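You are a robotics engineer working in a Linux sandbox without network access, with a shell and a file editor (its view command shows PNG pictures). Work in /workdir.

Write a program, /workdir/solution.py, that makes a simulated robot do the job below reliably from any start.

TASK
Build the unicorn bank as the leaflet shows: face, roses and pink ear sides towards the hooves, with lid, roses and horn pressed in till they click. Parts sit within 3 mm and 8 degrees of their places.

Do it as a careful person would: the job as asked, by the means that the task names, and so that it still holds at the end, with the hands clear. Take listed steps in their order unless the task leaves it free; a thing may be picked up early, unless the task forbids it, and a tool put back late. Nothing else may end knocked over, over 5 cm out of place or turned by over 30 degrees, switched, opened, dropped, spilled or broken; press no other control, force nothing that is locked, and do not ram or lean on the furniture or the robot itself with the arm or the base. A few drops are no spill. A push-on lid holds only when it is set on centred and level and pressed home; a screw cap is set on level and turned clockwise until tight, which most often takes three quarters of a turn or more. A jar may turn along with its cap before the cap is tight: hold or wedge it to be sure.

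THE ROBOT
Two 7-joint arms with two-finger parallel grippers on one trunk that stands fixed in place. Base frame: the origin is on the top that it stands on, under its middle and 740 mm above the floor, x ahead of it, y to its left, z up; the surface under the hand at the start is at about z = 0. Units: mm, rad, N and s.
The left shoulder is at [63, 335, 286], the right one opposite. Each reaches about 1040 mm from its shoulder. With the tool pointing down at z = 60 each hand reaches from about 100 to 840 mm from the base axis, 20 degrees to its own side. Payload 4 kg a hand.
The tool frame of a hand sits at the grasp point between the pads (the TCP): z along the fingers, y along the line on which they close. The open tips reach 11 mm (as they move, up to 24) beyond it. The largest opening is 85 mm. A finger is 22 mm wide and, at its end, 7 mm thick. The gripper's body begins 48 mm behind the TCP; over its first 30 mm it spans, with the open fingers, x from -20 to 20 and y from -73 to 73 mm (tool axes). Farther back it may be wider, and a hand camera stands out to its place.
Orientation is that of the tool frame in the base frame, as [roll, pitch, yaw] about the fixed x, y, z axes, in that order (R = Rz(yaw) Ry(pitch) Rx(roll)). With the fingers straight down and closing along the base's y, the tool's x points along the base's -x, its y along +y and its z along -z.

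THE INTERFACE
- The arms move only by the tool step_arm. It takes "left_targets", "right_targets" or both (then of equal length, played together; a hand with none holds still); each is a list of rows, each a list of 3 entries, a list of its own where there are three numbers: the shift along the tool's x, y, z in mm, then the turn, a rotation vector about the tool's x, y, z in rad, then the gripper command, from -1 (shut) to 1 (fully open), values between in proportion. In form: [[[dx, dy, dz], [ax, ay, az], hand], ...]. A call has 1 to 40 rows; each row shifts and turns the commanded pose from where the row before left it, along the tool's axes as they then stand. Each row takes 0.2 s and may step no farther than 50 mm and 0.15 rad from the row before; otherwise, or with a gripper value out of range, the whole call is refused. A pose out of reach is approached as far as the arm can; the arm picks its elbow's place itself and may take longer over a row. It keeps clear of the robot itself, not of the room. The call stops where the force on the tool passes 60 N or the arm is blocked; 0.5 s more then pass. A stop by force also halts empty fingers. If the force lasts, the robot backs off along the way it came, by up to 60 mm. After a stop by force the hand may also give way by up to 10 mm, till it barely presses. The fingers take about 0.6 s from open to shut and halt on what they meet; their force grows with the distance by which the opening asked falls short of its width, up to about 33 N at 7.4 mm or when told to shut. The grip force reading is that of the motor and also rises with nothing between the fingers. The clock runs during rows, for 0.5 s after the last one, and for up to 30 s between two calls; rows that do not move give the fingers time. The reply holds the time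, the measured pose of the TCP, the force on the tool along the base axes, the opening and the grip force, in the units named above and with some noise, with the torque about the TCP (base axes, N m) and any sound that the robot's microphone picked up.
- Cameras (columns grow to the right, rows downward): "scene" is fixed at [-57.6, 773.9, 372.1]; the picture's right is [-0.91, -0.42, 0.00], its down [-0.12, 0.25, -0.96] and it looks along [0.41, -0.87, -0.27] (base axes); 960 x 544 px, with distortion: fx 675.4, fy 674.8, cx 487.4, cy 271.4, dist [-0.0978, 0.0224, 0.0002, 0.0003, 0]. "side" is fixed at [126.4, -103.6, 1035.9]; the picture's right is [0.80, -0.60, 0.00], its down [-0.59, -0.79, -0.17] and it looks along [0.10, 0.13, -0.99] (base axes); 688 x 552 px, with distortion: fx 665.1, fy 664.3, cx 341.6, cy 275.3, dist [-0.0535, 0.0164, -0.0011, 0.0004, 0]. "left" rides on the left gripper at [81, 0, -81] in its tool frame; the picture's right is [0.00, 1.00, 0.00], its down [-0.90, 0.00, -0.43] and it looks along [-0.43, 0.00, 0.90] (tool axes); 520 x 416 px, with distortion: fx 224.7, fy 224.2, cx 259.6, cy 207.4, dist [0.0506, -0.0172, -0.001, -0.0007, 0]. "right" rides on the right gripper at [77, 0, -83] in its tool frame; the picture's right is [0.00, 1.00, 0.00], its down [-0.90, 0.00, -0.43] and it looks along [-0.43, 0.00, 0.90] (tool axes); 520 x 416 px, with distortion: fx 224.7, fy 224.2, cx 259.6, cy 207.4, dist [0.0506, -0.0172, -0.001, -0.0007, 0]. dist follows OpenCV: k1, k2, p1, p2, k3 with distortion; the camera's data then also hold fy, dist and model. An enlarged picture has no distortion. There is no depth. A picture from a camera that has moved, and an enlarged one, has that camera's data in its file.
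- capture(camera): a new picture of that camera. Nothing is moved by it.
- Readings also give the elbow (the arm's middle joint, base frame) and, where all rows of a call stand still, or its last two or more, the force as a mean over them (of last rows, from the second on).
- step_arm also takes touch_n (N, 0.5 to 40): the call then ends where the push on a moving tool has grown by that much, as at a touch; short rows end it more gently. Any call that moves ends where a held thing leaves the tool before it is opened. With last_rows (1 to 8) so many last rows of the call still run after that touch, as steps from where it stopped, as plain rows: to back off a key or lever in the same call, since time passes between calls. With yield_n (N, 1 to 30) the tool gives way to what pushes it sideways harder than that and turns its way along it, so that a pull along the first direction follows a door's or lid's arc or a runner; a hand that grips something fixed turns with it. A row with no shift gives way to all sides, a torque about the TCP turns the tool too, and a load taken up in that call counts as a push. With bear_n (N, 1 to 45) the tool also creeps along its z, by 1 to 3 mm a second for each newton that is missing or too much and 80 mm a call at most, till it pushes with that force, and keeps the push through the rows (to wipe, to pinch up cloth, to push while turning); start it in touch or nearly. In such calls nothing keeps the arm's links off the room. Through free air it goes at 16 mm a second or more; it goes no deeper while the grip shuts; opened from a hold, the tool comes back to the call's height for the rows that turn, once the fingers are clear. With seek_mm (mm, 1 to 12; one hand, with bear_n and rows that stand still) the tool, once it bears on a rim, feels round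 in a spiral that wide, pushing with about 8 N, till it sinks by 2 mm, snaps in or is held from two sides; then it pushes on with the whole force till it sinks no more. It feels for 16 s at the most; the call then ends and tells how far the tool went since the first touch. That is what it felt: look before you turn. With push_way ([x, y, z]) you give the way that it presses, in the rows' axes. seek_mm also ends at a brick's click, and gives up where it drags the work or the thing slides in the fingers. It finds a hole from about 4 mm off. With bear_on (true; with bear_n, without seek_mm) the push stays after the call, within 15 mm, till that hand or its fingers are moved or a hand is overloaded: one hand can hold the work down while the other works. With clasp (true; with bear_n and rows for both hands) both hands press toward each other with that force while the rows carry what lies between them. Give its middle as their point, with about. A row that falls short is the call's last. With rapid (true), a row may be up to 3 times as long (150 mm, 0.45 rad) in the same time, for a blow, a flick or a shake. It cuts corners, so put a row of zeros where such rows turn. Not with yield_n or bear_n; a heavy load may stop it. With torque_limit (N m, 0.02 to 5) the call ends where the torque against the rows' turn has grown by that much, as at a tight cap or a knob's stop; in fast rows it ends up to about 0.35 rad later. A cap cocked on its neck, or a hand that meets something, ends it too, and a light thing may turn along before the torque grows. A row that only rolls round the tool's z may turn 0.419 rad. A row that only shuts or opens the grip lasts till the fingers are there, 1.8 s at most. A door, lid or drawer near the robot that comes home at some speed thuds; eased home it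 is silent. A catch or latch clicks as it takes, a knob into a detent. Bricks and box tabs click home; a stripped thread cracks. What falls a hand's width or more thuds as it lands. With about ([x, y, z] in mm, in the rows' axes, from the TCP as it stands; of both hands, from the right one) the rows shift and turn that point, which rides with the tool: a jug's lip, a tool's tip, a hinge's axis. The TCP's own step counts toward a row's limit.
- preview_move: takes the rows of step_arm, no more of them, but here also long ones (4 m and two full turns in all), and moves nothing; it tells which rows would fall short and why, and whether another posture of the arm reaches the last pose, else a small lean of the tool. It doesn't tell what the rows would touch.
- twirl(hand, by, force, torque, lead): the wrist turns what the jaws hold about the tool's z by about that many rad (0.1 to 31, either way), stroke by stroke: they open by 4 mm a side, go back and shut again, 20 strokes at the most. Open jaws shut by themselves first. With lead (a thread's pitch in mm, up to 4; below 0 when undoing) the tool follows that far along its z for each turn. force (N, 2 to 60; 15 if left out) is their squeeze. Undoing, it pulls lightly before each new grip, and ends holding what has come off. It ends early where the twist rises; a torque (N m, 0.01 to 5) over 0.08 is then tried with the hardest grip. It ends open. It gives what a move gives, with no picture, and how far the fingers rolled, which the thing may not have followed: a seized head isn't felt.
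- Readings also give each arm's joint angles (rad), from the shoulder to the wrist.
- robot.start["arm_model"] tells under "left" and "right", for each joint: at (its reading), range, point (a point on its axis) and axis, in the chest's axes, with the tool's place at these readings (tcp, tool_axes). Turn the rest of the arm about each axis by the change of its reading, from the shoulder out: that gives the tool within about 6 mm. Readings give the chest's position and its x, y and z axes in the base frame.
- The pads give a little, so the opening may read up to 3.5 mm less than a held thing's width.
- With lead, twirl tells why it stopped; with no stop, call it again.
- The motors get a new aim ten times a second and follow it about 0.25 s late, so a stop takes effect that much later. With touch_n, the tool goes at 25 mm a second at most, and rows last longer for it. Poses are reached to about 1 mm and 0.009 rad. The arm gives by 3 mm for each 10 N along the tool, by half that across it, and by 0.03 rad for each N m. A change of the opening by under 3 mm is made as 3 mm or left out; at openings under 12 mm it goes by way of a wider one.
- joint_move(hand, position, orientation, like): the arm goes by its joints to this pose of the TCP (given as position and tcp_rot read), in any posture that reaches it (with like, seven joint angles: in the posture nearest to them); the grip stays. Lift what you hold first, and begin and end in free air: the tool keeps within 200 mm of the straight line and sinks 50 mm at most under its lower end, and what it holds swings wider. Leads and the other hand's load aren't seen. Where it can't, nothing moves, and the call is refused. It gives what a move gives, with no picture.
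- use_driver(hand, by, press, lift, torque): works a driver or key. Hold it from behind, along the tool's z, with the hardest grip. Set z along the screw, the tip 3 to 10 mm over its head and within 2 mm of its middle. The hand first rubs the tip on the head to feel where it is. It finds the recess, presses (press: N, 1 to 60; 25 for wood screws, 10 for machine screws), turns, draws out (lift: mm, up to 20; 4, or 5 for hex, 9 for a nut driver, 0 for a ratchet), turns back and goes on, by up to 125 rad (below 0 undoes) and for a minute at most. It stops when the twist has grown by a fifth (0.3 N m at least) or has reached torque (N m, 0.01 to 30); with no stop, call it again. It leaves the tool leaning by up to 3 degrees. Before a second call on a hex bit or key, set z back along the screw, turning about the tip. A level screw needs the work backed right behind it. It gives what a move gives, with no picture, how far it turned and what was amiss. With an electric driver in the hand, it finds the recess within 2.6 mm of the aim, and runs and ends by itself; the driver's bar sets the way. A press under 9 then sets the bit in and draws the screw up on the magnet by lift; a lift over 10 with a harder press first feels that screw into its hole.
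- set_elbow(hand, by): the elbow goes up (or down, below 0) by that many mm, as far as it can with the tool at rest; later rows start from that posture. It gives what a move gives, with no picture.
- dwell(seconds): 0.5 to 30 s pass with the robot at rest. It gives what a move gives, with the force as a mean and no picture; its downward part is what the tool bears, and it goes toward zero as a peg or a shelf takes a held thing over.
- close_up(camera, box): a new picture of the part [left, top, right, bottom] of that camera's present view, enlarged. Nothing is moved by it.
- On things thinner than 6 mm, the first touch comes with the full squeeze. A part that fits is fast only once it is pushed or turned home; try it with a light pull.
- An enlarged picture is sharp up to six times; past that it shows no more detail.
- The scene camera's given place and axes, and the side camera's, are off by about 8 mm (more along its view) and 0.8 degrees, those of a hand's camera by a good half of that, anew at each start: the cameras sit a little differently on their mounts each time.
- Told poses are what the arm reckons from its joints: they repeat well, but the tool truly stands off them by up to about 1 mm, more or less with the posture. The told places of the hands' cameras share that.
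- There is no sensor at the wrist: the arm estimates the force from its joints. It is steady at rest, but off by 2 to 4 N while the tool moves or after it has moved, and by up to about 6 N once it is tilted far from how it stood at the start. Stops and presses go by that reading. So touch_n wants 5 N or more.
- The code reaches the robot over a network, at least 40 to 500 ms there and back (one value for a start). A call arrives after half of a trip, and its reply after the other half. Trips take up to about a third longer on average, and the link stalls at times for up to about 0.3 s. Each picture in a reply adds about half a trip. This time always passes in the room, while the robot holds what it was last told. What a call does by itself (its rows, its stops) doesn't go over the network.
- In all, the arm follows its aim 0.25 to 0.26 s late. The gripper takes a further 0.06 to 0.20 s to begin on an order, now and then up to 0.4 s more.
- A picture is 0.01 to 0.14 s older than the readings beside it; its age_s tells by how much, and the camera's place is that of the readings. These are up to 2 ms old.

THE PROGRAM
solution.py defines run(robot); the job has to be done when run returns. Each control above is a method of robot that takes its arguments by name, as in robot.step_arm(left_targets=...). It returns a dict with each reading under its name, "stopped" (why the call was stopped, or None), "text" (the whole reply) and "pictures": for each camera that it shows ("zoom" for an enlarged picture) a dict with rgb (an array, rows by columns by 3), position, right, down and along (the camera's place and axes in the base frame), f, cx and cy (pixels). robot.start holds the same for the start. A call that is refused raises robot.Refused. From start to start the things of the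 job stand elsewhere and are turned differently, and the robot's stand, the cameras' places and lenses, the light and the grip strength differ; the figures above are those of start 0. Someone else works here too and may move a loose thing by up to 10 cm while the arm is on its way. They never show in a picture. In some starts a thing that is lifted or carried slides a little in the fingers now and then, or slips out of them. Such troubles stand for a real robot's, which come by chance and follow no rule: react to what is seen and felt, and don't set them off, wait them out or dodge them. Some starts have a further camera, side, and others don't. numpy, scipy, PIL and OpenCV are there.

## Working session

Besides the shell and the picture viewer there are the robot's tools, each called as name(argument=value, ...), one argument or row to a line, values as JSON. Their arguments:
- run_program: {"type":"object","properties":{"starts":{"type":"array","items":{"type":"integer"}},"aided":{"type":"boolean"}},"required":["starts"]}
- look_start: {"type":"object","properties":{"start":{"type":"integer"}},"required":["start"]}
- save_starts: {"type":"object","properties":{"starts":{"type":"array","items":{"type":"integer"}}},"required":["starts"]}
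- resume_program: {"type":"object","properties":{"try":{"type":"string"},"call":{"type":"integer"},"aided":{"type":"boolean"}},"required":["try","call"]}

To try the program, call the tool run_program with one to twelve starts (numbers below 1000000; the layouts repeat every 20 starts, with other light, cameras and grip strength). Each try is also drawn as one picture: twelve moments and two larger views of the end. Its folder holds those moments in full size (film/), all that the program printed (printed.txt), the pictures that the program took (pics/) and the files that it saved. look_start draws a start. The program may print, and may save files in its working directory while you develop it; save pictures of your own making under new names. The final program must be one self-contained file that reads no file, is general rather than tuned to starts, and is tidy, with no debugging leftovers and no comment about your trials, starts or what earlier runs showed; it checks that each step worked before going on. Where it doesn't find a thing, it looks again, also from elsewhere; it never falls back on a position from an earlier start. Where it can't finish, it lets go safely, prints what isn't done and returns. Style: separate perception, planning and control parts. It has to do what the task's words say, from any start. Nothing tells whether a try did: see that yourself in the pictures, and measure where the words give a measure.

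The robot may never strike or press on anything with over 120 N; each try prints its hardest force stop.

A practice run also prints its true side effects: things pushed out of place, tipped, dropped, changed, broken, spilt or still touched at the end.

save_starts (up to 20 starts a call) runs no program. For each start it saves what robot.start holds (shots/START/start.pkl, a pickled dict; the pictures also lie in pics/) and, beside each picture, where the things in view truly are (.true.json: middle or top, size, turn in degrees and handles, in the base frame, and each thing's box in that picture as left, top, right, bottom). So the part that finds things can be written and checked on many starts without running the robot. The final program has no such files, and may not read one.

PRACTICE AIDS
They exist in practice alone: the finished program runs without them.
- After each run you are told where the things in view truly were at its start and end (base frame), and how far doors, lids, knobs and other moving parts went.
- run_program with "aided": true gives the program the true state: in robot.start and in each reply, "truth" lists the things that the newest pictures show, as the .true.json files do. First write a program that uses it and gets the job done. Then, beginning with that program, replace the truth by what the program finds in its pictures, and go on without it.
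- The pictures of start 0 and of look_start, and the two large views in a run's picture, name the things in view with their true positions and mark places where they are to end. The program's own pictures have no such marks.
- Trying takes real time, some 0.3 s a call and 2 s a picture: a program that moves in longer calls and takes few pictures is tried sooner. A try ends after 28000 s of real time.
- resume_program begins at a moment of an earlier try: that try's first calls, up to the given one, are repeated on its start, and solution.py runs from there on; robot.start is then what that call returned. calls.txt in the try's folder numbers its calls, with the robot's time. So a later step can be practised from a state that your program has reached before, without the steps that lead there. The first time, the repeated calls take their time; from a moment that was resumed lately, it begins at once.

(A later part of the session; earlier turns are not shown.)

```bash
cd /workdir; cat src/d_arm.py src/e_routes.py
```

```text
# ======================================================================================
# Planning: the arms' kinematics, and clearance from what stands in the room
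# ======================================================================================

def turns(axis, angles):
    """Rotation matrices about one unit axis, for an array of angles."""
    cross = np.cross(np.eye(3), axis)
    angles = np.asarray(angles)[..., None, None]
    return np.eye(3) + np.sin(angles) * cross + (1 - np.cos(angles)) * (cross @ cross)


def ball_angles(rotations):
    """Both sets of z-y-z angles of each rotation, along a new last but one axis."""
    first = np.arctan2(rotations[..., 1, 2], rotations[..., 0, 2])
    bend = np.arccos(np.clip(rotations[..., 2, 2], -1, 1))
    last = np.arctan2(rotations[..., 2, 1], -rotations[..., 2, 0])
    return wrap(np.stack([np.stack([first, bend, last], -1),
                          np.stack([first + np.pi, -bend, last + np.pi], -1)], -2))


class Arm:
    """An arm's joints.  Postures are solved for a ball shoulder, a hinge and a ball wrist."""

    SWIVELS = np.arange(-75, 76, 15) * DEG      # the elbow's lean from straight up

    def __init__(self, model, chest):
        self.limits = np.array(model["range"])
        self.zero = np.array(model["at"])
        self.points = apply(chest, model["point"])
        self.axes = unit(model["axis"]) @ chest[:3, :3].T
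        self.tool = chest @ frame(np.transpose(model["tool_axes"]), model["tcp"])
        links = self.links(np.zeros(7))
        axes = np.einsum("jab,jb->ja", links[:, :3, :3], self.axes)
        self.upright = np.column_stack([np.cross(axes[1], Z), axes[1], Z])
        self.signs = np.sign([axis @ (axes[1] if j % 2 else Z) for j, axis in enumerate(axes)])
        self.flange = self.upright.T @ (links[6] @ self.tool)[:3, :3]
        self.shoulder = self.points[1]
        self.lengths = norm(np.diff([*self.points[1::2], self.tool[:3, 3]], axis=0))

    def links(self, postures):
        """How each link has moved from the model's posture, as (..., 7, 4, 4)."""
        moved, links = np.eye(4), []
        for point, axis, angle in zip(self.points, self.axes,
                                      np.moveaxis(postures - self.zero, -1, 0)):
            step = np.zeros(np.shape(angle) + (4, 4))
            step[..., :3, :3] = turns(axis, angle)
            step[..., :3, 3] = point - step[..., :3, :3] @ point
            step[..., 3, 3] = 1
            moved = moved @ step
            links.append(moved)
        return np.stack(links, -3)

    def place(self, postures):
        """The tool's poses, and the elbow's and the wrist's places."""
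        links = self.links(postures)
        elbow, wrist = (links[..., j, :3, :] @ np.r_[self.points[j], 1] for j in (3, 5))
        return links[..., 6, :, :] @ self.tool, elbow, wrist

    def postures(self, tools):
        """For n tool poses: postures (n, k, 7), their elbows (n, k, 3) and their slack (n, k).

        Slack is the least distance to a joint's limit, below 0 where there is no such posture.
        """
        upper, fore, hand = self.lengths
        wrists = tools[:, :3, 3] - hand * tools[:, :3, 2]
        span, way = norm(wrists - self.shoulder), unit(wrists - self.shoulder)
        bend = np.arccos(np.clip((span ** 2 - upper ** 2 - fore ** 2) / (2 * upper * fore), -1, 1))
        side = unit(np.cross(Z, way))
        lean = (np.cos(self.SWIVELS)[:, None] * np.cross(way, side)[:, None]
                + np.sin(self.SWIVELS)[:, None] * side[:, None])
        rise = np.arctan2(fore * np.sin(bend), upper + fore * np.cos(bend))[:, None, None]
        along = np.cos(rise) * way[:, None] + np.sin(rise) * lean
        hinge = self.signs[3] * np.cross(lean, way[:, None])
        at_shoulder = self.upright.T @ np.stack([np.cross(hinge, along), hinge, along], -1)
        forearm = at_shoulder @ turns(Y, self.signs[3] * bend)[:, None]
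        at_wrist = (np.swapaxes(forearm, -1, -2)
                    @ (self.upright.T @ tools[:, :3, :3] @ self.flange.T)[:, None])
        postures = np.zeros((len(tools), len(self.SWIVELS), 2, 2, 7))
        postures[..., :3] = ball_angles(at_shoulder)[:, :, :, None] * self.signs[:3]
        postures[..., 3] = bend[:, None, None, None]
        postures[..., 4:] = ball_angles(at_wrist)[:, :, None] * self.signs[4:]
        postures = postures.reshape(len(tools), 4 * len(self.SWIVELS), 7)
        elbows = np.repeat(self.shoulder + upper * along, 4, axis=1)
        return postures, elbows, self.slack(postures)

    def slack(self, postures):
        return np.minimum(postures - self.limits[:, 0], self.limits[:, 1] - postures).min(-1)

    def exact(self, posture, tool):
        """The nearby posture that puts the tool at just that pose."""
        weights = np.array([1, 1, 1, 300, 300, 300])
        for _ in range(4):
            links = self.links(posture)
            axes = np.einsum("jab,jb->ja", links[:, :3, :3], self.axes)
            points = np.einsum("jab,jb->ja", links[:, :3, :3], self.points) + links[:, :3, 3]
            reached = links[6] @ self.tool
            slopes = (np.c_[np.cross(axes, reached[:3, 3] - points), axes] * weights).T
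            posture = posture + slopes.T @ np.linalg.solve(
                slopes @ slopes.T + 400 * np.eye(6), difference(reached, tool) * weights)
        return posture


Solid = namedtuple("Solid", "pose half radius")
Solid.__doc__ = "A box about the pose's origin, grown by the radius in its x-y plane."


def block(width, depth, low, high, at=(0, 0, 0)):
    return Solid(frame(place=np.add(at, Z * (low + high) / 2)),
                 np.array([width, depth, high - low]) / 2, 0.0)


def post(radius, low, high, at=(0, 0, 0)):
    return block(0, 0, low, high, at)._replace(radius=radius)


def placed(pose, solids):
    return [solid._replace(pose=pose @ solid.pose) for solid in solids]


def rod(start, end, radius):
    return placed(axis_frame(start, end - start),
                  [post(radius, -radius, norm(end - start) + radius)])


def boxes_of(solid):
    """The solid's pose, and boxes in it that together cover it."""
    corners = [solid.half + 1.1 * solid.radius * heading(angle * DEG) for angle in (20, 37, 53, 70)]
    return solid.pose, [np.array([-corner, corner]) for corner in corners[:4 if solid.radius else 1]]


PEG_SHAPE = [post(2.75, -PEG_LENGTH, 0)]
BOARD_SHAPE = [block(BOARD_SIZE, BOARD_SIZE, 0, BOARD_TOP)]
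SHAPES = {
    "cup": [post(CUP_FOOT, 0, FOOT_HEIGHT), post(CUP_OUTER, 0, CUP_HEIGHT)]
           + [post(HOOF_RADIUS, 0, HOOF_HEIGHT + 2, hoof) for hoof in HOOVES],
    "sleeve": [post(SLEEVE_OUTER, -SLEEVE_HEIGHT, 0)],
    "lid": [post(LID_RADIUS, -LID_DEPTH, 0), block(*MANE_SIZE[:2], 0, MANE_SIZE[2], MANE_FOOT)],
    "rose": PEG_SHAPE + [post(9.5, 0, 5.5), post(10.5, 5.5, 16)],
    "horn": PEG_SHAPE + [post(10.5, 0, 19), post(9.2, 19, 30), post(7, 30, 44), post(4, 44, 60)],
    "ear": [block(EAR_TAB[0], EAR_THICKNESS, -EAR_TAB[1], 0), block(25, EAR_THICKNESS, 0, 27),
            block(17, EAR_THICKNESS, 27, 41)],
    "board": BOARD_SHAPE,
    "rack": BOARD_SHAPE + [block(*size, 0, RACK_TOP, at) for size, at in RACK_BLOCKS],
    "leaflet": [block(LEAFLET_WIDTH, 130, 0, 100, Y * 130)] + placed(
        frame(turn(X * LEAFLET_SLOPE)),
        [block(LEAFLET_WIDTH + 20, LEAFLET_LENGTH, -40, 4, Y * LEAFLET_LENGTH / 2)]),
}
# The table, the trunk, and the bounds that keep the arms off the walls and the shelf ahead.
TABLE = block(4000, 4000, -200, 0)
SURROUNDINGS = [TABLE, post(52, 0, 75), block(160, 60, 65, 100), block(120, 80, 70, 135, X * -80),
                *rod(np.array([10, -6, 95]), np.array([-180, 0, 900]), 30),
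                block(4000, 200, 0, 1500, Y * -665), block(200, 4000, 0, 1500, X * 780),
                block(400, 4000, 595, 690, X * 625), block(400, 4000, 510, 690, X * 730)]

# The gripper behind its fingers, as spheres (x, y, z, radius) with a margin.
HAND_BODY = np.array(
    [(x, y, -70, 22) for x in (-4, 4) for y in (-53, -26, 0, 26, 53)]
    + [(0, y, -92, 26) for y in (-35, 0, 35)] + [(0, 0, z, 46) for z in range(-135, -320, -30)]
    + [(82, 0, -99, 32), (50, 0, -108, 22)] + [(62, y, -153, 25) for y in (-28, 0, 28)]
    + [(-46, y, z, 17) for y in (-9, 9) for z in (-95, -112)], float)


def finger_points(opening):
    """Points on both fingers, as spheres without a radius."""
    counts = [(5, 2, 8), (3, 2, 6), (3, 4, 3)] * 2
    return as_spheres(np.vstack([grid(*map(np.linspace, *box, count))
                                 for box, count in zip(finger_boxes(opening), counts)]))


def as_spheres(points, radius=0.0):
    return np.concatenate([points, np.full_like(points[..., :1], radius)], -1)


def surface_points(solids):
    """A few points on the edges of some solids."""
    ring = circle(1, count=12)
    return np.vstack([apply(solid.pose, np.sign(ring + 1e-3) * solid.half * [1, 1, 0]
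                            + ring * solid.radius + Z * side * solid.half[2])
                      for solid in solids for side in (-1, 0, 1)])


def carried(tools, spheres):
    """Spheres of the tool's frame at each of n tool poses, as (n, m, 4)."""
    moved = np.empty((len(tools), *spheres.shape))
    moved[..., :3] = spheres[:, :3] @ np.swapaxes(tools[:, :3, :3], 1, 2) + tools[:, None, :3, 3]
    moved[..., 3] = spheres[:, 3]
    return moved


def gaps(spheres, solids, enough=40.0):
    """Each sphere's distance from the nearest solid, up to a distance that is enough."""
    points, radii = spheres[..., :3].reshape(-1, 3).astype(np.float32), spheres[..., 3].ravel()
    least = np.full(len(points), enough, float)
    low, high = points.min(0, initial=np.inf), points.max(0, initial=-np.inf)
    reach = enough + radii.max(initial=0)
    for solid in solids:
        axes, centre = solid.pose[:3, :3], solid.pose[:3, 3]
        span = np.abs(axes) @ (solid.half + [solid.radius, solid.radius, 0])
        if np.max(np.maximum(low - centre, centre - high) - span) > reach:
            continue
        x, y, z = (np.abs((points - np.float32(centre)) @ np.float32(axes))
                   - np.float32(solid.half)).T
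        flat = outside(x, y) - solid.radius
        least = np.minimum(least, outside(flat, z) - radii)
    return least.reshape(spheres.shape[:-1])


def outside(a, b):
    """The signed distance from a corner, given those from its two sides."""
    return np.sqrt(np.maximum(a, 0) ** 2 + np.maximum(b, 0) ** 2) + np.minimum(np.maximum(a, b), 0)


def line_of(start, end, shares, radius):
    """Spheres at some shares of the way between two arrays of points."""
    start, end = np.broadcast_arrays(start, end)
    shares = np.array(shares)[:, None]
    return as_spheres(start[..., None, :] * (1 - shares) + end[..., None, :] * shares, radius)


def limb_spheres(arm, elbows, wrists):
    return np.concatenate([line_of(arm.shoulder, elbows, (0.5, 0.75, 1), 62),
                           line_of(elbows, wrists, (0.25, 0.5, 0.75, 1), 56)], -2)


def column_of(arm):
    return [post(62, 0, arm.shoulder[2] + 55, arm.points[0] * [1, 1, 0])]


def arm_solids(arm, posture):
    """An arm as it stands, for the other one to keep clear of."""
    tool, elbow, wrist = arm.place(posture)
    return (column_of(arm) + rod(arm.shoulder, elbow, 70) + rod(elbow, wrist, 65)
            + placed(tool, [post(62, -320, -100), post(115, -175, -45), post(80, -45, 35)]))


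class Room:
    """Where the things were last seen, and which of them are built in."""

    def __init__(self):
        self.poses = {}
        self.built = ["cup"]

    def solids(self, without=()):
        return SURROUNDINGS + self.things(without)

    def things(self, without=()):
        return [solid for name, pose in self.poses.items() if name not in without
                for solid in placed(pose, SHAPES[kind_of(name)])]

    def seat(self, name):
        """The pose at which a part belongs."""
        if name in SEATS:
            return self.poses["lid"] @ frame(place=SEATS[name])
        return raised(self.poses["cup"], SLEEVE_SEAT if name == "sleeve" else LID_SEAT)

    def filled(self):
        return [name for name in self.built if name in SEATS]

    def move_bank(self, name, pose):
        """Take the whole bank to where one of its parts is seen."""
        motion = levelled(pose) @ inverse(self.poses.setdefault(name, pose))
        self.poses.update({part: motion @ self.poses[part] for part in self.built})
# ======================================================================================
# Planning: where a hand can work, and how it gets there
# ======================================================================================

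def hand_costs(tools, opening, solids, lift):
    """The cost of tight places for a hand that comes straight down on each tool pose."""
    costs = np.zeros(len(tools))
    for spheres, heights, weight in ((HAND_BODY, (0, lift / 2, lift), 4.0),
                                     (finger_points(opening), (0, 5, 12, 24, 45), 2.0)):
        fit = np.isfinite(costs)
        if not fit.any():
            break
        least = np.min([gaps(carried(raised(tools[fit], height), spheres), solids, 10).min(1)
                        for height in heights], axis=0)
        costs[fit] += np.where(least > 0, weight / (np.abs(least) + 0.7), np.inf)
    return costs


def posture_costs(arm, tools, solids, lift):
    """For each tool pose: the postures at that height above it, and what working so costs."""
    costs, ends = np.repeat(0.8 * arm.SWIVELS ** 2, 4), []
    for height in (0, lift):
        poses = raised(tools, height)
        postures, elbows, slack = arm.postures(poses)
        wrists = poses[:, None, :3, 3] - arm.lengths[2] * poses[:, None, :3, 2]
        clear = gaps(limb_spheres(arm, elbows[:, ::4], wrists), solids).min(-1).repeat(4, 1)
        slack = np.minimum(slack, np.minimum(postures[..., 3] - 0.3, np.abs(postures[..., 5])))
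        costs = costs + np.where((slack > 0.06) & (clear > 0),
                                 0.1 / (np.abs(slack) + 1e-3) + 6 / (np.abs(clear) + 10), np.inf)
        ends.append(postures)
    return ends[1], np.where(np.abs(ends[1] - ends[0]).max(-1) < 0.9, costs, np.inf)


def site_costs(arm, tools, opening, solids, lift):
    """What it costs this arm to work at each tool pose; infinite where it can't."""
    costs = posture_costs(arm, tools, solids, lift)[1].min(1)
    fit = np.isfinite(costs)
    if fit.any():
        costs[fit] += hand_costs(tools[fit], opening, solids + column_of(arm), lift)
    return costs


def stride(a, b):
    """How far apart two postures are; a roll of the wrist counts for little."""
    return norm((a - b) * [1, 1.5, 0.7, 1.5, 0.7, 1, 0.3])


class Router:
    """Finds a chain of postures between which an arm can move by its joints."""

    def __init__(self, arm, solids, opening, load):
        self.arm, self.solids = arm, solids
        tips = grid((0,), (-opening / 2 - 5, opening / 2 + 5), (-30, -10, 10))
        self.spheres = np.vstack([HAND_BODY + [0, 0, 0, 8], as_spheres(tips, 30),
                                  as_spheres(np.reshape(load, (-1, 3)), 15)])

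    def clearance(self, postures):
        tools, elbows, wrists = self.arm.place(postures)
        hand = carried(tools, self.spheres)
        upper_arm = line_of(self.arm.shoulder, elbows, np.linspace(0, 1, 7), 55)
        own = norm(hand[:, None, :, :3] - upper_arm[:, :, None, :3]) - hand[:, None, :, 3] - 55
        return np.min([gaps(hand, self.solids + column_of(self.arm)).min(1), own.min((1, 2)),
                       gaps(limb_spheres(self.arm, elbows, wrists), self.solids).min(1)], axis=0)

    def passable(self, a, b):
        """Whether the straight move is clear, or at least no tighter than its ends."""
        postures = np.linspace(a, b, int(np.abs(a - b).max() / 0.05) + 3)
        clear = self.clearance(postures)
        fading = np.minimum(np.linspace(2, 0, len(postures)), 1)
        return np.all(clear > np.minimum(min(clear[0], 0) * fading,
                                         min(clear[-1], 0) * fading[::-1]) - 2)

    def aside_costs(self, start, tools):
        """What it costs to go straight from a posture to each of some tool poses close by."""
        postures, costs = posture_costs(self.arm, tools, self.solids, 0)
        strides = stride(postures, start)
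        costs = np.where(strides < 1.0, 0.5 * costs + strides, np.inf)
        clear = self.clearance(postures[np.arange(len(tools)), costs.argmin(1)])
        return np.where(clear > min(self.clearance(start[None])[0], 0) - 1, costs.min(1), np.inf)

    def detours(self, start, goal):
        """Postures to go by: above and behind the direct way, and in front of the shoulder."""
        direct = np.linspace(start, goal, 4)
        tools = self.arm.place(direct)[0]
        front = self.arm.shoulder * [1, 0.7, 0] + [230, 0, 320]
        stops = [(posture, shifted(tool, shift)) for posture, tool in zip(direct, tools)
                 for shift in ((0, 0, 70), (0, 0, 170), (80, 0, 110), (-70, 0, 10), (-80, 0, 110),
                               (-120, 0, -10), (-150, 0, 60))]
        stops += [(posture, frame(turn(Z * yaw) @ DOWN, front)) for posture in (start, goal)
                  for yaw in np.arange(4) * np.pi / 2]
        postures, _, slack = self.arm.postures(np.array([tool for _, tool in stops]))
        strides = stride(postures, np.array([near for near, _ in stops])[:, None])
        best = np.where(slack > 0.1, strides, np.inf).argmin(1)
        postures = postures[np.arange(len(stops)), best]
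        return postures[(self.arm.slack(postures) > 0.1) & (self.clearance(postures) > 0)]

    def route(self, start, goal):
        """The postures after the start, or None."""
        if self.passable(start, goal):
            return self.in_legs([start, goal])
        nodes = [start, goal, *self.detours(start, goal)]
        queue, reached = [(0.0, 0.0, [0])], set()
        while queue:
            _, length, path = heapq.heappop(queue)
            if path[-1] in reached or len(path) > 1 and not self.passable(nodes[path[-2]],
                                                                          nodes[path[-1]]):
                continue
            if path[-1] == 1:
                return self.in_legs([nodes[index] for index in path])
            reached.add(path[-1])
            for index, node in enumerate(nodes):
                so_far = length + stride(nodes[path[-1]], node) + 0.3
                heapq.heappush(queue, (so_far + stride(node, goal), so_far, path + [index]))
        return None

    def in_legs(self, postures):
        """Halve the moves on which the tool would swing wide or sink."""
        legs = []
        for a, b in zip(postures, postures[1:]):
            places = self.arm.place(np.linspace(a, b, 9))[0][:, :3, 3]
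            swings = norm(places - np.linspace(places[0], places[-1], 9)).max() > 110
            sinks = places[:, 2].min() < places[[0, -1], 2].min() - 25
            legs += self.in_legs([a, (a + b) / 2, b]) if swings or sinks else [b]
        return legs


def routes_to(router, start, tools, costs, opening, lift, near):
    """The best of some tool poses, each with a route to the height above it.

    From there the arm can come straight down on the pose with its fingers at that opening.
    """
    arm, solids = router.arm, router.solids
    postures, working = posture_costs(arm, tools, solids, lift)
    working = working + 0.35 * stride(postures, start)
    costs = costs + working.min(1)
    fit = np.isfinite(costs)
    if fit.any():
        costs[fit] += hand_costs(tools[fit], opening, near + column_of(arm), lift)
    for index in costs.argsort()[:6]:
        for choice in working[index].argsort()[:2]:
            if np.isfinite(costs[index] + working[index, choice]):
                goal = arm.exact(postures[index, choice], raised(tools[index], lift))
                route = router.route(start, goal)
                if route:
                    yield tools[index], route
```

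```bash
cd /workdir; cat src/f_grasps.py src/g_control.py
```

```text
# ======================================================================================
# Planning: viewpoints and grasps
# ======================================================================================

def tilted_tools(yaws, tilts):
    """Tool orientations, by degrees of yaw and of tilt towards the camera's side."""
    return np.array([turn(Z * yaw * DEG) @ turn(Y * tilt * DEG) @ DOWN
                     for yaw in yaws for tilt in tilts])


def upright_tools(place, yaws=range(0, 360, 15)):
    return np.array([frame(rotation, place) for rotation in tilted_tools(yaws, [0])])


def viewpoints(camera, point, span, solids):
    """Tool poses from which the camera has the point that far off, clear of the fingers.

    With them come the directions from the point to the camera, and costs for blocked sight
    and for low fingers.
    """
    mark = camera.mount[:3, 3] + span * unit(Z - 0.2 * X)
    tools = np.array([frame(rotation, point - rotation @ mark)
                      for rotation in tilted_tools(range(0, 360, 20), range(-45, 46, 15))])
    lines = unit((tools @ camera.mount)[:, :3, 3] - point)
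    sight = as_spheres(point + lines[:, None] * np.arange(22, 130, 8)[:, None])
    blocked = np.clip(1 - gaps(sight, solids).min(1) / 12, 0, 1)
    return tools, lines, 4 * blocked + (np.maximum(0, 110 - tools[:, 2, 3]) / 40) ** 2


def crowding(directions, others, least):
    """By how much each direction comes nearer to some others than that angle."""
    return sum(np.maximum(0, least - angle_between(directions, other)) for other in others)


def peeks(camera, hover, points, blockers):
    """Poses beside and above a hovering tool, with costs for what they hide of some points."""
    shifts = grid(range(-120, 121, 40), range(-120, 121, 40), (0, 50, 100))
    tools, costs = np.array([shifted(hover, shift) for shift in shifts]), norm(shifts) / 100
    for index, tool in enumerate(tools):
        eye = (tool @ camera.mount)[:3, 3]
        local = apply(inverse(tool @ camera.mount), points)
        seen = np.all(np.abs(local[:, :2]) < local[:, 2:] * [0.95, 0.75], axis=1)
        for pose, boxes in blockers:
            seen &= ~hidden(eye, points, tool @ pose, boxes)
        steepness = angle_between(eye - points.mean(0), Z)
        costs[index] += 8 * (1 - seen.mean()) + 6 * max(0, steepness - 50 * DEG)
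    return tools, costs


Span = namedtuple("Span", "wide tight loose")
Span.__doc__ = "The openings asked for going round a part, for holding it and for letting it go."
SPANS = {"sleeve": Span(30, 0, 22), "lid": Span(24, 3, 22), "rose": Span(30, 17.4, 26),
         "ear": Span(18, 0, 14), "horn": Span(30, 16.4, 24)}
EDGEWISE = Span(32, 18.5, 26.5)         # for an ear that is taken by its edges

Grasps = namedtuple("Grasps", "poses costs span")
Grasps.__doc__ = "Tool poses in a part's frame, what each costs, and the openings for them."

# For each kind of part: the height above its seat at which it enters the bank, and the depths
# at which it may be let go, the best first.
ENTRIES = {"sleeve": (86.0, (67,)), "lid": (CUP_HEIGHT + LID_DEPTH - LID_SEAT, (6,)),
           "rose": (PEG_LENGTH, (7, 5.5, 4)), "ear": (EAR_TAB[1], (10, 7, 4)),
           "horn": (PEG_LENGTH, (7, 5.5, 4))}
HOVER = 55.0                            # hands come straight down from so high


def gathered(choices, span):
    """Grasps from pairs of a pose and a cost."""
    choices = list(choices)
    return Grasps(np.reshape([pose for pose, _ in choices], (-1, 4, 4)),
                  np.array([cost for _, cost in choices], float), span)


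def pinch(point, pointing, closing, depth, width, offset=0.0):
    """The tool pose at which the pads hold a point, so far from their tips and middles."""
    across = np.cross(closing, pointing)
    return frame(np.column_stack([across, closing, pointing]),
                 point + pointing * (depth - fingertip(width)) - across * offset)


def sleeve_grasps():
    """Pinches on the wall, by preference upright and with a cheek towards the camera."""
    for angle, side, tilt in grid(np.arange(0, 360, 15) * DEG, (-1, 1), (-20 * DEG, 0, 20 * DEG)):
        closing = side * heading(angle)
        grasp = pinch(47.0 * heading(angle), turn(closing * tilt) @ -Z, closing, 13.0, 4.0)
        camera = apply(grasp, 80 * X) * [1, 1, 0]
        yield grasp, 2 * abs(tilt) + 1.5 * (angle_between(camera, -Y) > 60 * DEG)


def lid_grasps():
    """Pinches on the mane's sides, by preference upright and with the holes in sight."""
    for side, tilt in grid((-1, 1), np.arange(-60, 61, 15) * DEG):
        pointing = turn(X * tilt) @ -Z
        depth = (12.0 - 0.5 * PAD_WIDTH * abs(np.sin(tilt))) / np.cos(tilt)
        grasp = pinch(MANE_FOOT + 15.5 * Z, pointing, side * X, depth, MANE_SIZE[0])
        yield grasp, 1.5 * tilt ** 2 + (grasp[1, 0] > 0) * (0.4 + 4 * max(0, tilt))


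def ear_grasps():
    """Pinches on the faces, by preference upright."""
    for side, tilt in grid((-1, 1), np.arange(-30, 46, 15) * DEG):
        grasp = pinch(19 * Z, turn(Y * -side * tilt) @ -Z, side * Y, 10.0, EAR_THICKNESS)
        yield grasp, 2 * tilt ** 2


def edge_grasps(slants, sides=(1,)):
    """Pinches on an ear's edges with the pads' corners, slanting in from its tip over one face.

    Side 1 has the camera at the tab.
    """
    for face, slant, side, height in grid((-1, 1), slants, sides, (12, 16, 20, 24)):
        pointing = turn(X * face * slant * DEG) @ -Z
        corner = np.array([0, face * (EAR_THICKNESS / 2 - 1.0), height])
        grasp = pinch(corner, pointing, -side * face * X, 0, 22.0, -side * PAD_WIDTH / 2)
        yield grasp, 0.15 * abs(height - (24 if slant == 90 else 12)) + 0.02 * slant


def peg_grasps(kind, slants, sides=(1,)):
    """Pinches across a turned body, slanting in from its top; side 1 has the camera at the peg.

    The best ones have the body's axis deep between the pads, and low down on the body.
    """
    levels = np.arange(0.0, 32 if kind == "horn" else 15)
    for slant, side, height, reach in grid(slants, sides, levels[1:-1:2], np.arange(-4, 7, 1.5)):
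        pointing = turn(Y * -slant * DEG) @ -Z
        grasp = pinch(height * Z + reach * X, pointing, side * Y, 0, 19.0)
        axis = apply(inverse(grasp), levels[:, None] * Z)
        inside = np.minimum(PAD_WIDTH / 2 - np.abs(axis[:, 0]), fingertip(19.0) - axis[:, 2])
        firm = levels[inside > 2.5]
        if len(firm) >= 4:
            yield grasp, 0.1 * max(0, firm[0] - 3) + 0.3 * max(0, 6.5 - inside.max())


def clearing_grasps(name, pose, opening):
    """Pinches from any side that may get a rose or the horn out of a corner."""
    points = apply(pose, surface_points(SHAPES[kind_of(name)]))
    body = apply(pose, 8 * Z)
    for yaw, tilt, offset in grid(range(0, 360, 15), range(-60, 61, 20), (-7, 0, 7)):
        closing = heading(yaw * DEG)
        pointing = turn(closing * tilt * DEG) @ -Z
        local = apply(inverse(pinch(body, pointing, closing, 0, opening, offset)), points)
        between = local[np.abs(local[:, 0]) < PAD_WIDTH / 2 + 2, 1]
        middle = body + closing * (between.min() + between.max()) / 2
        for depth in (6, 3, 0) if np.ptp(between) < opening - 3 else ():
            grasp = inverse(pose) @ pinch(middle, pointing, closing, depth, opening - 5, offset)
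            yield grasp, 0.1 * abs(offset) + 0.3 * (6 - depth) + abs(grasp[2, 1])


def usual_grasps(name):
    """The sets of grasps with which a part may be set in, the best first."""
    kind = kind_of(name)
    choices = {"sleeve": sleeve_grasps(), "lid": lid_grasps(), "ear": ear_grasps(),
               "rose": peg_grasps("rose", (45, 60, 72)),
               "horn": peg_grasps("horn", (40, 50, 60, 70))}[kind]
    yield gathered(choices, SPANS[kind])
    if kind == "ear":
        yield gathered(edge_grasps((30, 40, 50, 60)), EDGEWISE)


def spins(name, step):
    """The turns about its own z that leave a part the same."""
    angles = np.arange(0, 360 if is_turned(name) else 1, step) * DEG
    return np.array([level_frame((0, 0, 0), angle) for angle in angles])


def seatings(room, name, step):
    """The poses at which a part may be let go in the bank, and costs for the shallow ones."""
    (entry, depths), poses = ENTRIES[kind_of(name)], room.seat(name) @ spins(name, step)
    return (np.vstack([raised(poses, entry - depth) for depth in depths]),
            np.repeat(0.3 * (depths[0] - np.array(depths)), len(poses)))


def lift_at_bank(name):
    return HOVER + ENTRIES[kind_of(name)][1][0]


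def costing(grasps, costs):
    """The grasps with some costs added, but for those that become impossible."""
    costs = grasps.costs + costs
    return Grasps(grasps.poses[np.isfinite(costs)], costs[np.isfinite(costs)], grasps.span)


def all_round(grasps, name, pose):
    """The grasps from every side of a turned part, beginning with the side that is up."""
    spun = spins(name, 12)
    if is_turned(name):
        spun = level_frame((0, 0, 0), np.arctan2(-pose[2, 1], -pose[2, 0])) @ spun
    return Grasps((spun @ grasps.poses[:, None]).reshape(-1, 4, 4),
                  grasps.costs.repeat(len(spun)), grasps.span)


def lean_costs(tools):
    """Tools have to point downward, by preference with their fingers at the same height."""
    return np.where(tools[:, 2, 2] < -0.4, 4 * tools[:, 2, 1] ** 2, np.inf)


def for_taking(arm, solids, pose, grasps):
    """Those grasps with which an arm can take a part at that pose."""
    grasps = costing(grasps, lean_costs(pose @ grasps.poses))
    return costing(grasps, site_costs(arm, pose @ grasps.poses, grasps.span.wide, solids, HOVER))


def for_setting(arm, room, solids, name, grasps):
    """Those grasps with which an arm can set a part in."""
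    poses, depth_costs = seatings(room, name, 20)
    tools = (poses @ grasps.poses[:, None]).reshape(-1, 4, 4)
    costs = site_costs(arm, tools, grasps.span.loose, solids, lift_at_bank(name))
    return costing(grasps, (costs.reshape(-1, len(poses)) + depth_costs).min(1))


def first_usable(sets):
    return next((grasps for grasps in sets if len(grasps.costs)), None)


def building_grasps(arm, room, solids, name):
    """The grasps with which an arm can take a part and also set it in, or None."""
    pose = room.poses[name]
    return first_usable(
        for_taking(arm, solids, pose,
                   all_round(for_setting(arm, room, solids, name, grasps), name, pose))
        for grasps in usual_grasps(name))


def shifting_grasps(arm, room, solids, name):
    """The grasps with which an arm can take a part to lay it down afresh, or None."""
    pose, sets = room.poses[name], usual_grasps(name)
    if is_turned(name):
        kind = kind_of(name)
        across = gathered(peg_grasps(kind, range(60, 136, 15), (1, -1)), SPANS[kind])
        across = costing(across, hand_costs(RESTS[kind][0] @ across.poses, 26, [TABLE], HOVER)
                         + (across.poses[:, 2, 0] > 0))
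        sets = itertools.chain([all_round(across, name, pose)], (
            gathered(clearing_grasps(name, pose, wide), Span(wide, wide - 9.5, wide))
            for wide in (27, 34)))
    elif name in EAR_SLOTS:
        sets = [*sets, gathered(edge_grasps((75, 90), (1, -1)), EDGEWISE)]
    return first_usable(for_taking(arm, solids, pose, grasps) for grasps in sets)


# The ways in which each kind of part may be let go a little above the table, the best first.
# A rose or the horn that lies has its x pointing down.  An ear may be tipped on its back.
RESTS = {
    "sleeve": [frame(place=Z * (SLEEVE_HEIGHT + 0.5))],
    "lid": [frame(place=Z * (LID_DEPTH + 0.5))],
    "rose": [frame(turn(Y * 86 * DEG), (-3, 0, 10.7)), frame(turn(Y * np.pi), 17 * Z),
             frame(place=Z * (PEG_LENGTH + 0.5))],
    "horn": [frame(turn(Y * 102 * DEG), (-22, 0, 13.9))],
    "ear": [frame(turn(X * -90 * DEG), (0, -14, 2.5)), frame(turn(X * 90 * DEG), (0, 14, 2.5)),
            frame(turn(X * -20 * DEG), (0, -15, EAR_TAB[1] + 0.5))],
}


def free_places(room, name):
    """The best places on bare table for a part, as level poses, and their costs."""
    places = grid(range(170, 451, 35), range(-455, 561, 35), (0,))
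    radius = EXTENTS[kind_of(name)][1]
    spare = gaps(as_spheres(places + 8 * Z, radius), room.things([name]), 45)
    costs = np.where(spare > 5, (45 - spare) / 12 + norm(places - room.poses[name][:3, 3]) / 150,
                     np.inf)
    best, yaws = costs.argsort()[:30], np.arange(0, 360, 30) * DEG
    return (np.array([level_frame(place, yaw) for place in places[best] for yaw in yaws]),
            costs[best].repeat(len(yaws)))


def retaking_costs(arm, solids, places, rest, sets):
    """What it costs to take a part that rests so at each place, with the best of some grasps."""
    grasps = first_usable(
        costing(grasps, lean_costs(rest @ grasps.poses)
                + hand_costs(rest @ grasps.poses, grasps.span.wide, [TABLE], HOVER))
        for grasps in sets)
    if grasps is None:
        return np.inf
    tools = places @ rest @ grasps.poses[grasps.costs.argmin()]
    return grasps.costs.min() + site_costs(arm, tools, grasps.span.wide, solids, HOVER)


def resting_tools(arm, room, solids, name, grip, opening):
    """Tool poses at which to lay a held part down so that it is easily built in, and costs."""
    sets = [for_setting(arm, room, solids, name, grasps) for grasps in usual_grasps(name)]
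    places, place_costs = free_places(room, name)
    tools, costs, pointing = [], [], inverse(grip)[:3, 2]
    spin = level_frame((0, 0, 0), -np.arctan2(pointing[1], pointing[0]) * is_turned(name))
    for rank, rest in enumerate(RESTS[kind_of(name)]):
        tool = rest @ spin @ inverse(grip)
        drop = max(0, 1 - apply(tool, finger_points(opening)[:, :3])[:, 2].min())
        tools.append(places @ raised(tool, drop))
        costs.append(place_costs + 2 * rank + 0.3 * drop + lean_costs(tool[None])
                     + np.minimum(retaking_costs(arm, solids, places, rest, sets), 15))
    return np.vstack(tools), np.concatenate(costs)


def pressing_tools(room, name):
    """Upright poses at which shut fingertips are just above the spot where a part is pressed."""
    spot = {"lid": (0, -8, 0), "rose": (0, 0, 16), "horn": (0, 0, 59.5)}[kind_of(name)]
    tools = upright_tools(apply(room.poses[name], spot) + Z * (fingertip(0) + 4))
    return tools @ frame(place=Y * PAD_THICKNESS / 2 * (name == "horn"))


def next_peck(tool, name, misses):
    """The level shift at which to try a seat next, when the part has missed it at these.

    A part is least sure to be where it seems in the plane of the pads, and a round one
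    tends to sit a little deep between them.
    """
    closing = unit(tool[:3, 1] * [1, 1, 0])
    steps = grid(np.arange(-7, 7.1, 0.5), np.arange(-4, 4.1, 0.5))
    shifts = steps @ [np.cross(closing, Z), closing]
    likeliest, doubt, play = ((1, 0), (4, 2), 1.3) if is_turned(name) else ((0, 0), (4, 1.6), 1.0)

    def enters(shift):
        return 1 / (1 + (norm(shifts - shift) / play) ** 6)

    belief = (1 + norm((steps - likeliest) / doubt) ** 2) ** -3
    for miss in misses:
        belief *= 1 - 0.95 * enters(miss * [1, 1, 0])
    return max(shifts, key=lambda shift: enters(shift) @ belief)


# ======================================================================================
# Control
# ======================================================================================

SHORTFALL = 4.3                         # an opening so much too small presses with about 15 N


class Rig:
    """The robot: its newest readings and its two hands."""

    def __init__(self, robot):
        self.robot = robot
        self.readings = dict(robot.start)
        self.hands = [Hand(self, side) for side in ("left", "right")]
        self.clicks = 0                 # how many snaps the microphone has picked up

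    def call(self, control, **arguments):
        try:
            reply = getattr(self.robot, control)(**arguments)
        except self.robot.Refused as refusal:
            raise Refusal(f"{control} was refused: {refusal}") from refusal
        self.readings.update(reply)
        self.clicks += any(sound in str(reply.get("heard")) for sound in ("snap", "click"))
        return reply


class Hand:
    """One arm with its gripper and its camera."""

    def __init__(self, rig, side):
        self.rig, self.side = rig, side
        start = rig.readings
        chest = frame(np.transpose(start["chest axes"]), start["chest position"])
        self.arm = Arm(start["arm_model"][side], chest)
        self.camera = Camera(start["pictures"][side], self.pose)
        self.aim = self.pose            # the commanded pose, from which rows count
        self.asked = self.opening       # the commanded opening
        self.hover = None               # the height from which the hand has come down
        self.held = None                # the name of the part in the fingers
        self.grip = None                # that part's pose in the tool's frame
        self.span = None                # the openings with which it is handled

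    def reading(self, name):
        return np.array(self.rig.readings[f"{self.side}_{name}"], float)

    @property
    def pose(self):
        return frame(Rotation.from_euler("xyz", self.reading("tcp_rot")).as_matrix(),
                     self.reading("position"))

    @property
    def opening(self):
        return float(self.reading("grip_width"))

    @property
    def force(self):
        return self.reading("wrist_force")

    @property
    def posture(self):
        return self.reading("joint angles")

    @property
    def other(self):
        return next(hand for hand in self.rig.hands if hand is not self)

    def play(self, steps, **options):
        """Run rows of (shift, turn) at the commanded opening."""
        command = float(np.clip(2 * self.asked / MAX_OPENING - 1, -1, 1))
        rows = [[list(map(float, shift)), list(map(float, spin)), command] for shift, spin in steps]
        return self.rig.call("step_arm", **{f"{self.side}_targets": rows}, **options)

    def move(self, goal, pace=30.0, **options):
        """Go straight to a pose by so many mm a row; tells whether nothing stopped the hand."""
        way = difference(self.aim, goal)
        count = int(min(40, max(norm(way[:3]) / pace, norm(way[3:]) / 0.1) + 1))
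        spin = self.aim[:3, :3].T @ way[3:] / count
        steps = [((self.aim[:3, :3] @ turn(spin * row)).T @ way[:3] / count, spin)
                 for row in range(count)]
        reply = self.play(steps, **options)
        self.aim = self.pose if reply["stopped"] else goal
        if "out of reach" in reply["text"]:
            self.swing_to(self.posture, self.pose)
            raise OutOfReach(f"the {self.side} arm came to the end of its reach")
        return not reply["stopped"]

    def shift(self, way, pace=30.0, **options):
        return self.move(shifted(self.aim, way), pace, **options)

    def rest(self, rows=3, **options):
        return self.play([((0, 0, 0), (0, 0, 0))] * rows, **options)

    def set_opening(self, opening):
        if opening != self.asked:
            self.asked = opening
            self.rest(1)

    def squeeze(self, first):
        """Shut on a part only a little further than its width, trying an opening first."""
        for opening in np.arange(first, 0, -SHORTFALL):
            self.set_opening(opening)
            if self.grips():
                break
        width = self.opening
        if abs(width - SHORTFALL - self.asked) > 0.7:
            self.set_opening(width + 3)
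            self.set_opening(max(0, width - SHORTFALL))

    def grips(self):
        return self.opening > self.asked + 1

    def swing_to(self, posture, pose=None):
        """Move by the joints; a move that is refused is tried in halves."""
        pose = self.arm.place(posture)[0] if pose is None else pose
        try:
            reply = self.rig.call(
                "joint_move", hand=self.side, position=pose[:3, 3].tolist(), like=posture.tolist(),
                orientation=Rotation.from_matrix(pose[:3, :3]).as_euler("xyz").tolist())
        except Refusal:
            if stride(self.posture, posture) < 0.3:
                raise
            self.swing_to((self.posture + posture) / 2)
            return self.swing_to(posture, pose)
        self.aim = self.pose if reply["stopped"] else pose
        if reply["stopped"]:
            raise Trouble(f"the {self.side} arm stopped on its way: {reply['stopped']}")

    def follow(self, route, goal):
        """Go through a chain of postures, the last of which is at the goal."""
        for posture in route[:-1]:
            self.swing_to(posture)
        self.swing_to(route[-1], goal)

    def picture(self, box, of=None):
        """An enlarged picture; what the hand holds blocks it, unless it is a picture of that."""
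        reply = self.rig.call("close_up", camera=self.side, box=box)
        blockers = [(hand.pose @ pose, boxes) for hand in self.rig.hands
                    for pose, boxes in hand.blockers(of)]
        return View(reply["pictures"]["zoom"], self.camera, self.pose, blockers)

    def load(self):
        """The solids of the held part, in the tool's frame."""
        return [] if self.held is None else placed(self.grip, SHAPES[kind_of(self.held)])

    def blockers(self, of=None):
        return [(np.eye(4), finger_boxes(self.opening))] + \
            [boxes_of(solid) for solid in self.load() if of != self.held]

    def look_at(self, point, radius, of=None):
        """A picture of a ball round that point."""
        axes = (self.pose @ self.camera.mount)[:3, :3]
        return self.picture(self.camera.box(self.pose, circle(radius, count=8) @ axes.T + point), of)

    def obstacles(self, room, without=()):
        return room.solids((self.held, *without)) + arm_solids(self.other.arm, self.other.posture)

    def router(self, room):
        load = [] if self.held is None else surface_points(self.load())
        return Router(self.arm, self.obstacles(room), self.opening, load)

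    def travel(self, room, tools, costs=0.0, lift=0.0, opening=None, among=()):
        """Go to the height above the best of some tool poses, and return that pose.

        The fingers may come down among the named things.
        """
        router, self.hover = self.router(room), None
        for _ in range(3):
            start = self.posture
            for tool, route in routes_to(router, start, tools, costs, opening or self.opening,
                                         lift, self.obstacles(room, among)):
                try:
                    self.follow(route, raised(tool, lift))
                    self.hover = self.aim[2, 3]
                    return tool
                except Refusal:
                    if stride(start, self.posture) > 0.05:
                        break
            else:
                break
        raise OutOfReach(f"no clear way for the {self.side} hand")

    def line_up(self, goal, height, within=0.5):
        """Come down to a height above a pose, and take out what the joints leave off."""
        goal, offset = raised(goal, height), np.zeros(6)
        for _ in range(2):
            if not (self.move(raised(nudged(goal, offset), 8), 10, touch_n=12)
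                    and self.shift(-8 * Z, 2.7, touch_n=8)):
                raise Trouble(f"the {self.side} hand met something on its way down")
            error = difference(self.pose, goal)
            if norm(error[:2]) < within and norm(error[3:]) < within / 50:
                break
            offset += error * 0.9

    def leave(self):
        """Go straight back up to where the hand came down from, slowly at first."""
        for most, pace in ((12, 3), (100, 15), (100, 15)):
            if self.hover is not None and self.hover - self.aim[2, 3] > 3:
                self.shift(min(most, self.hover - self.aim[2, 3]) * Z, pace)
        self.hover = None
```

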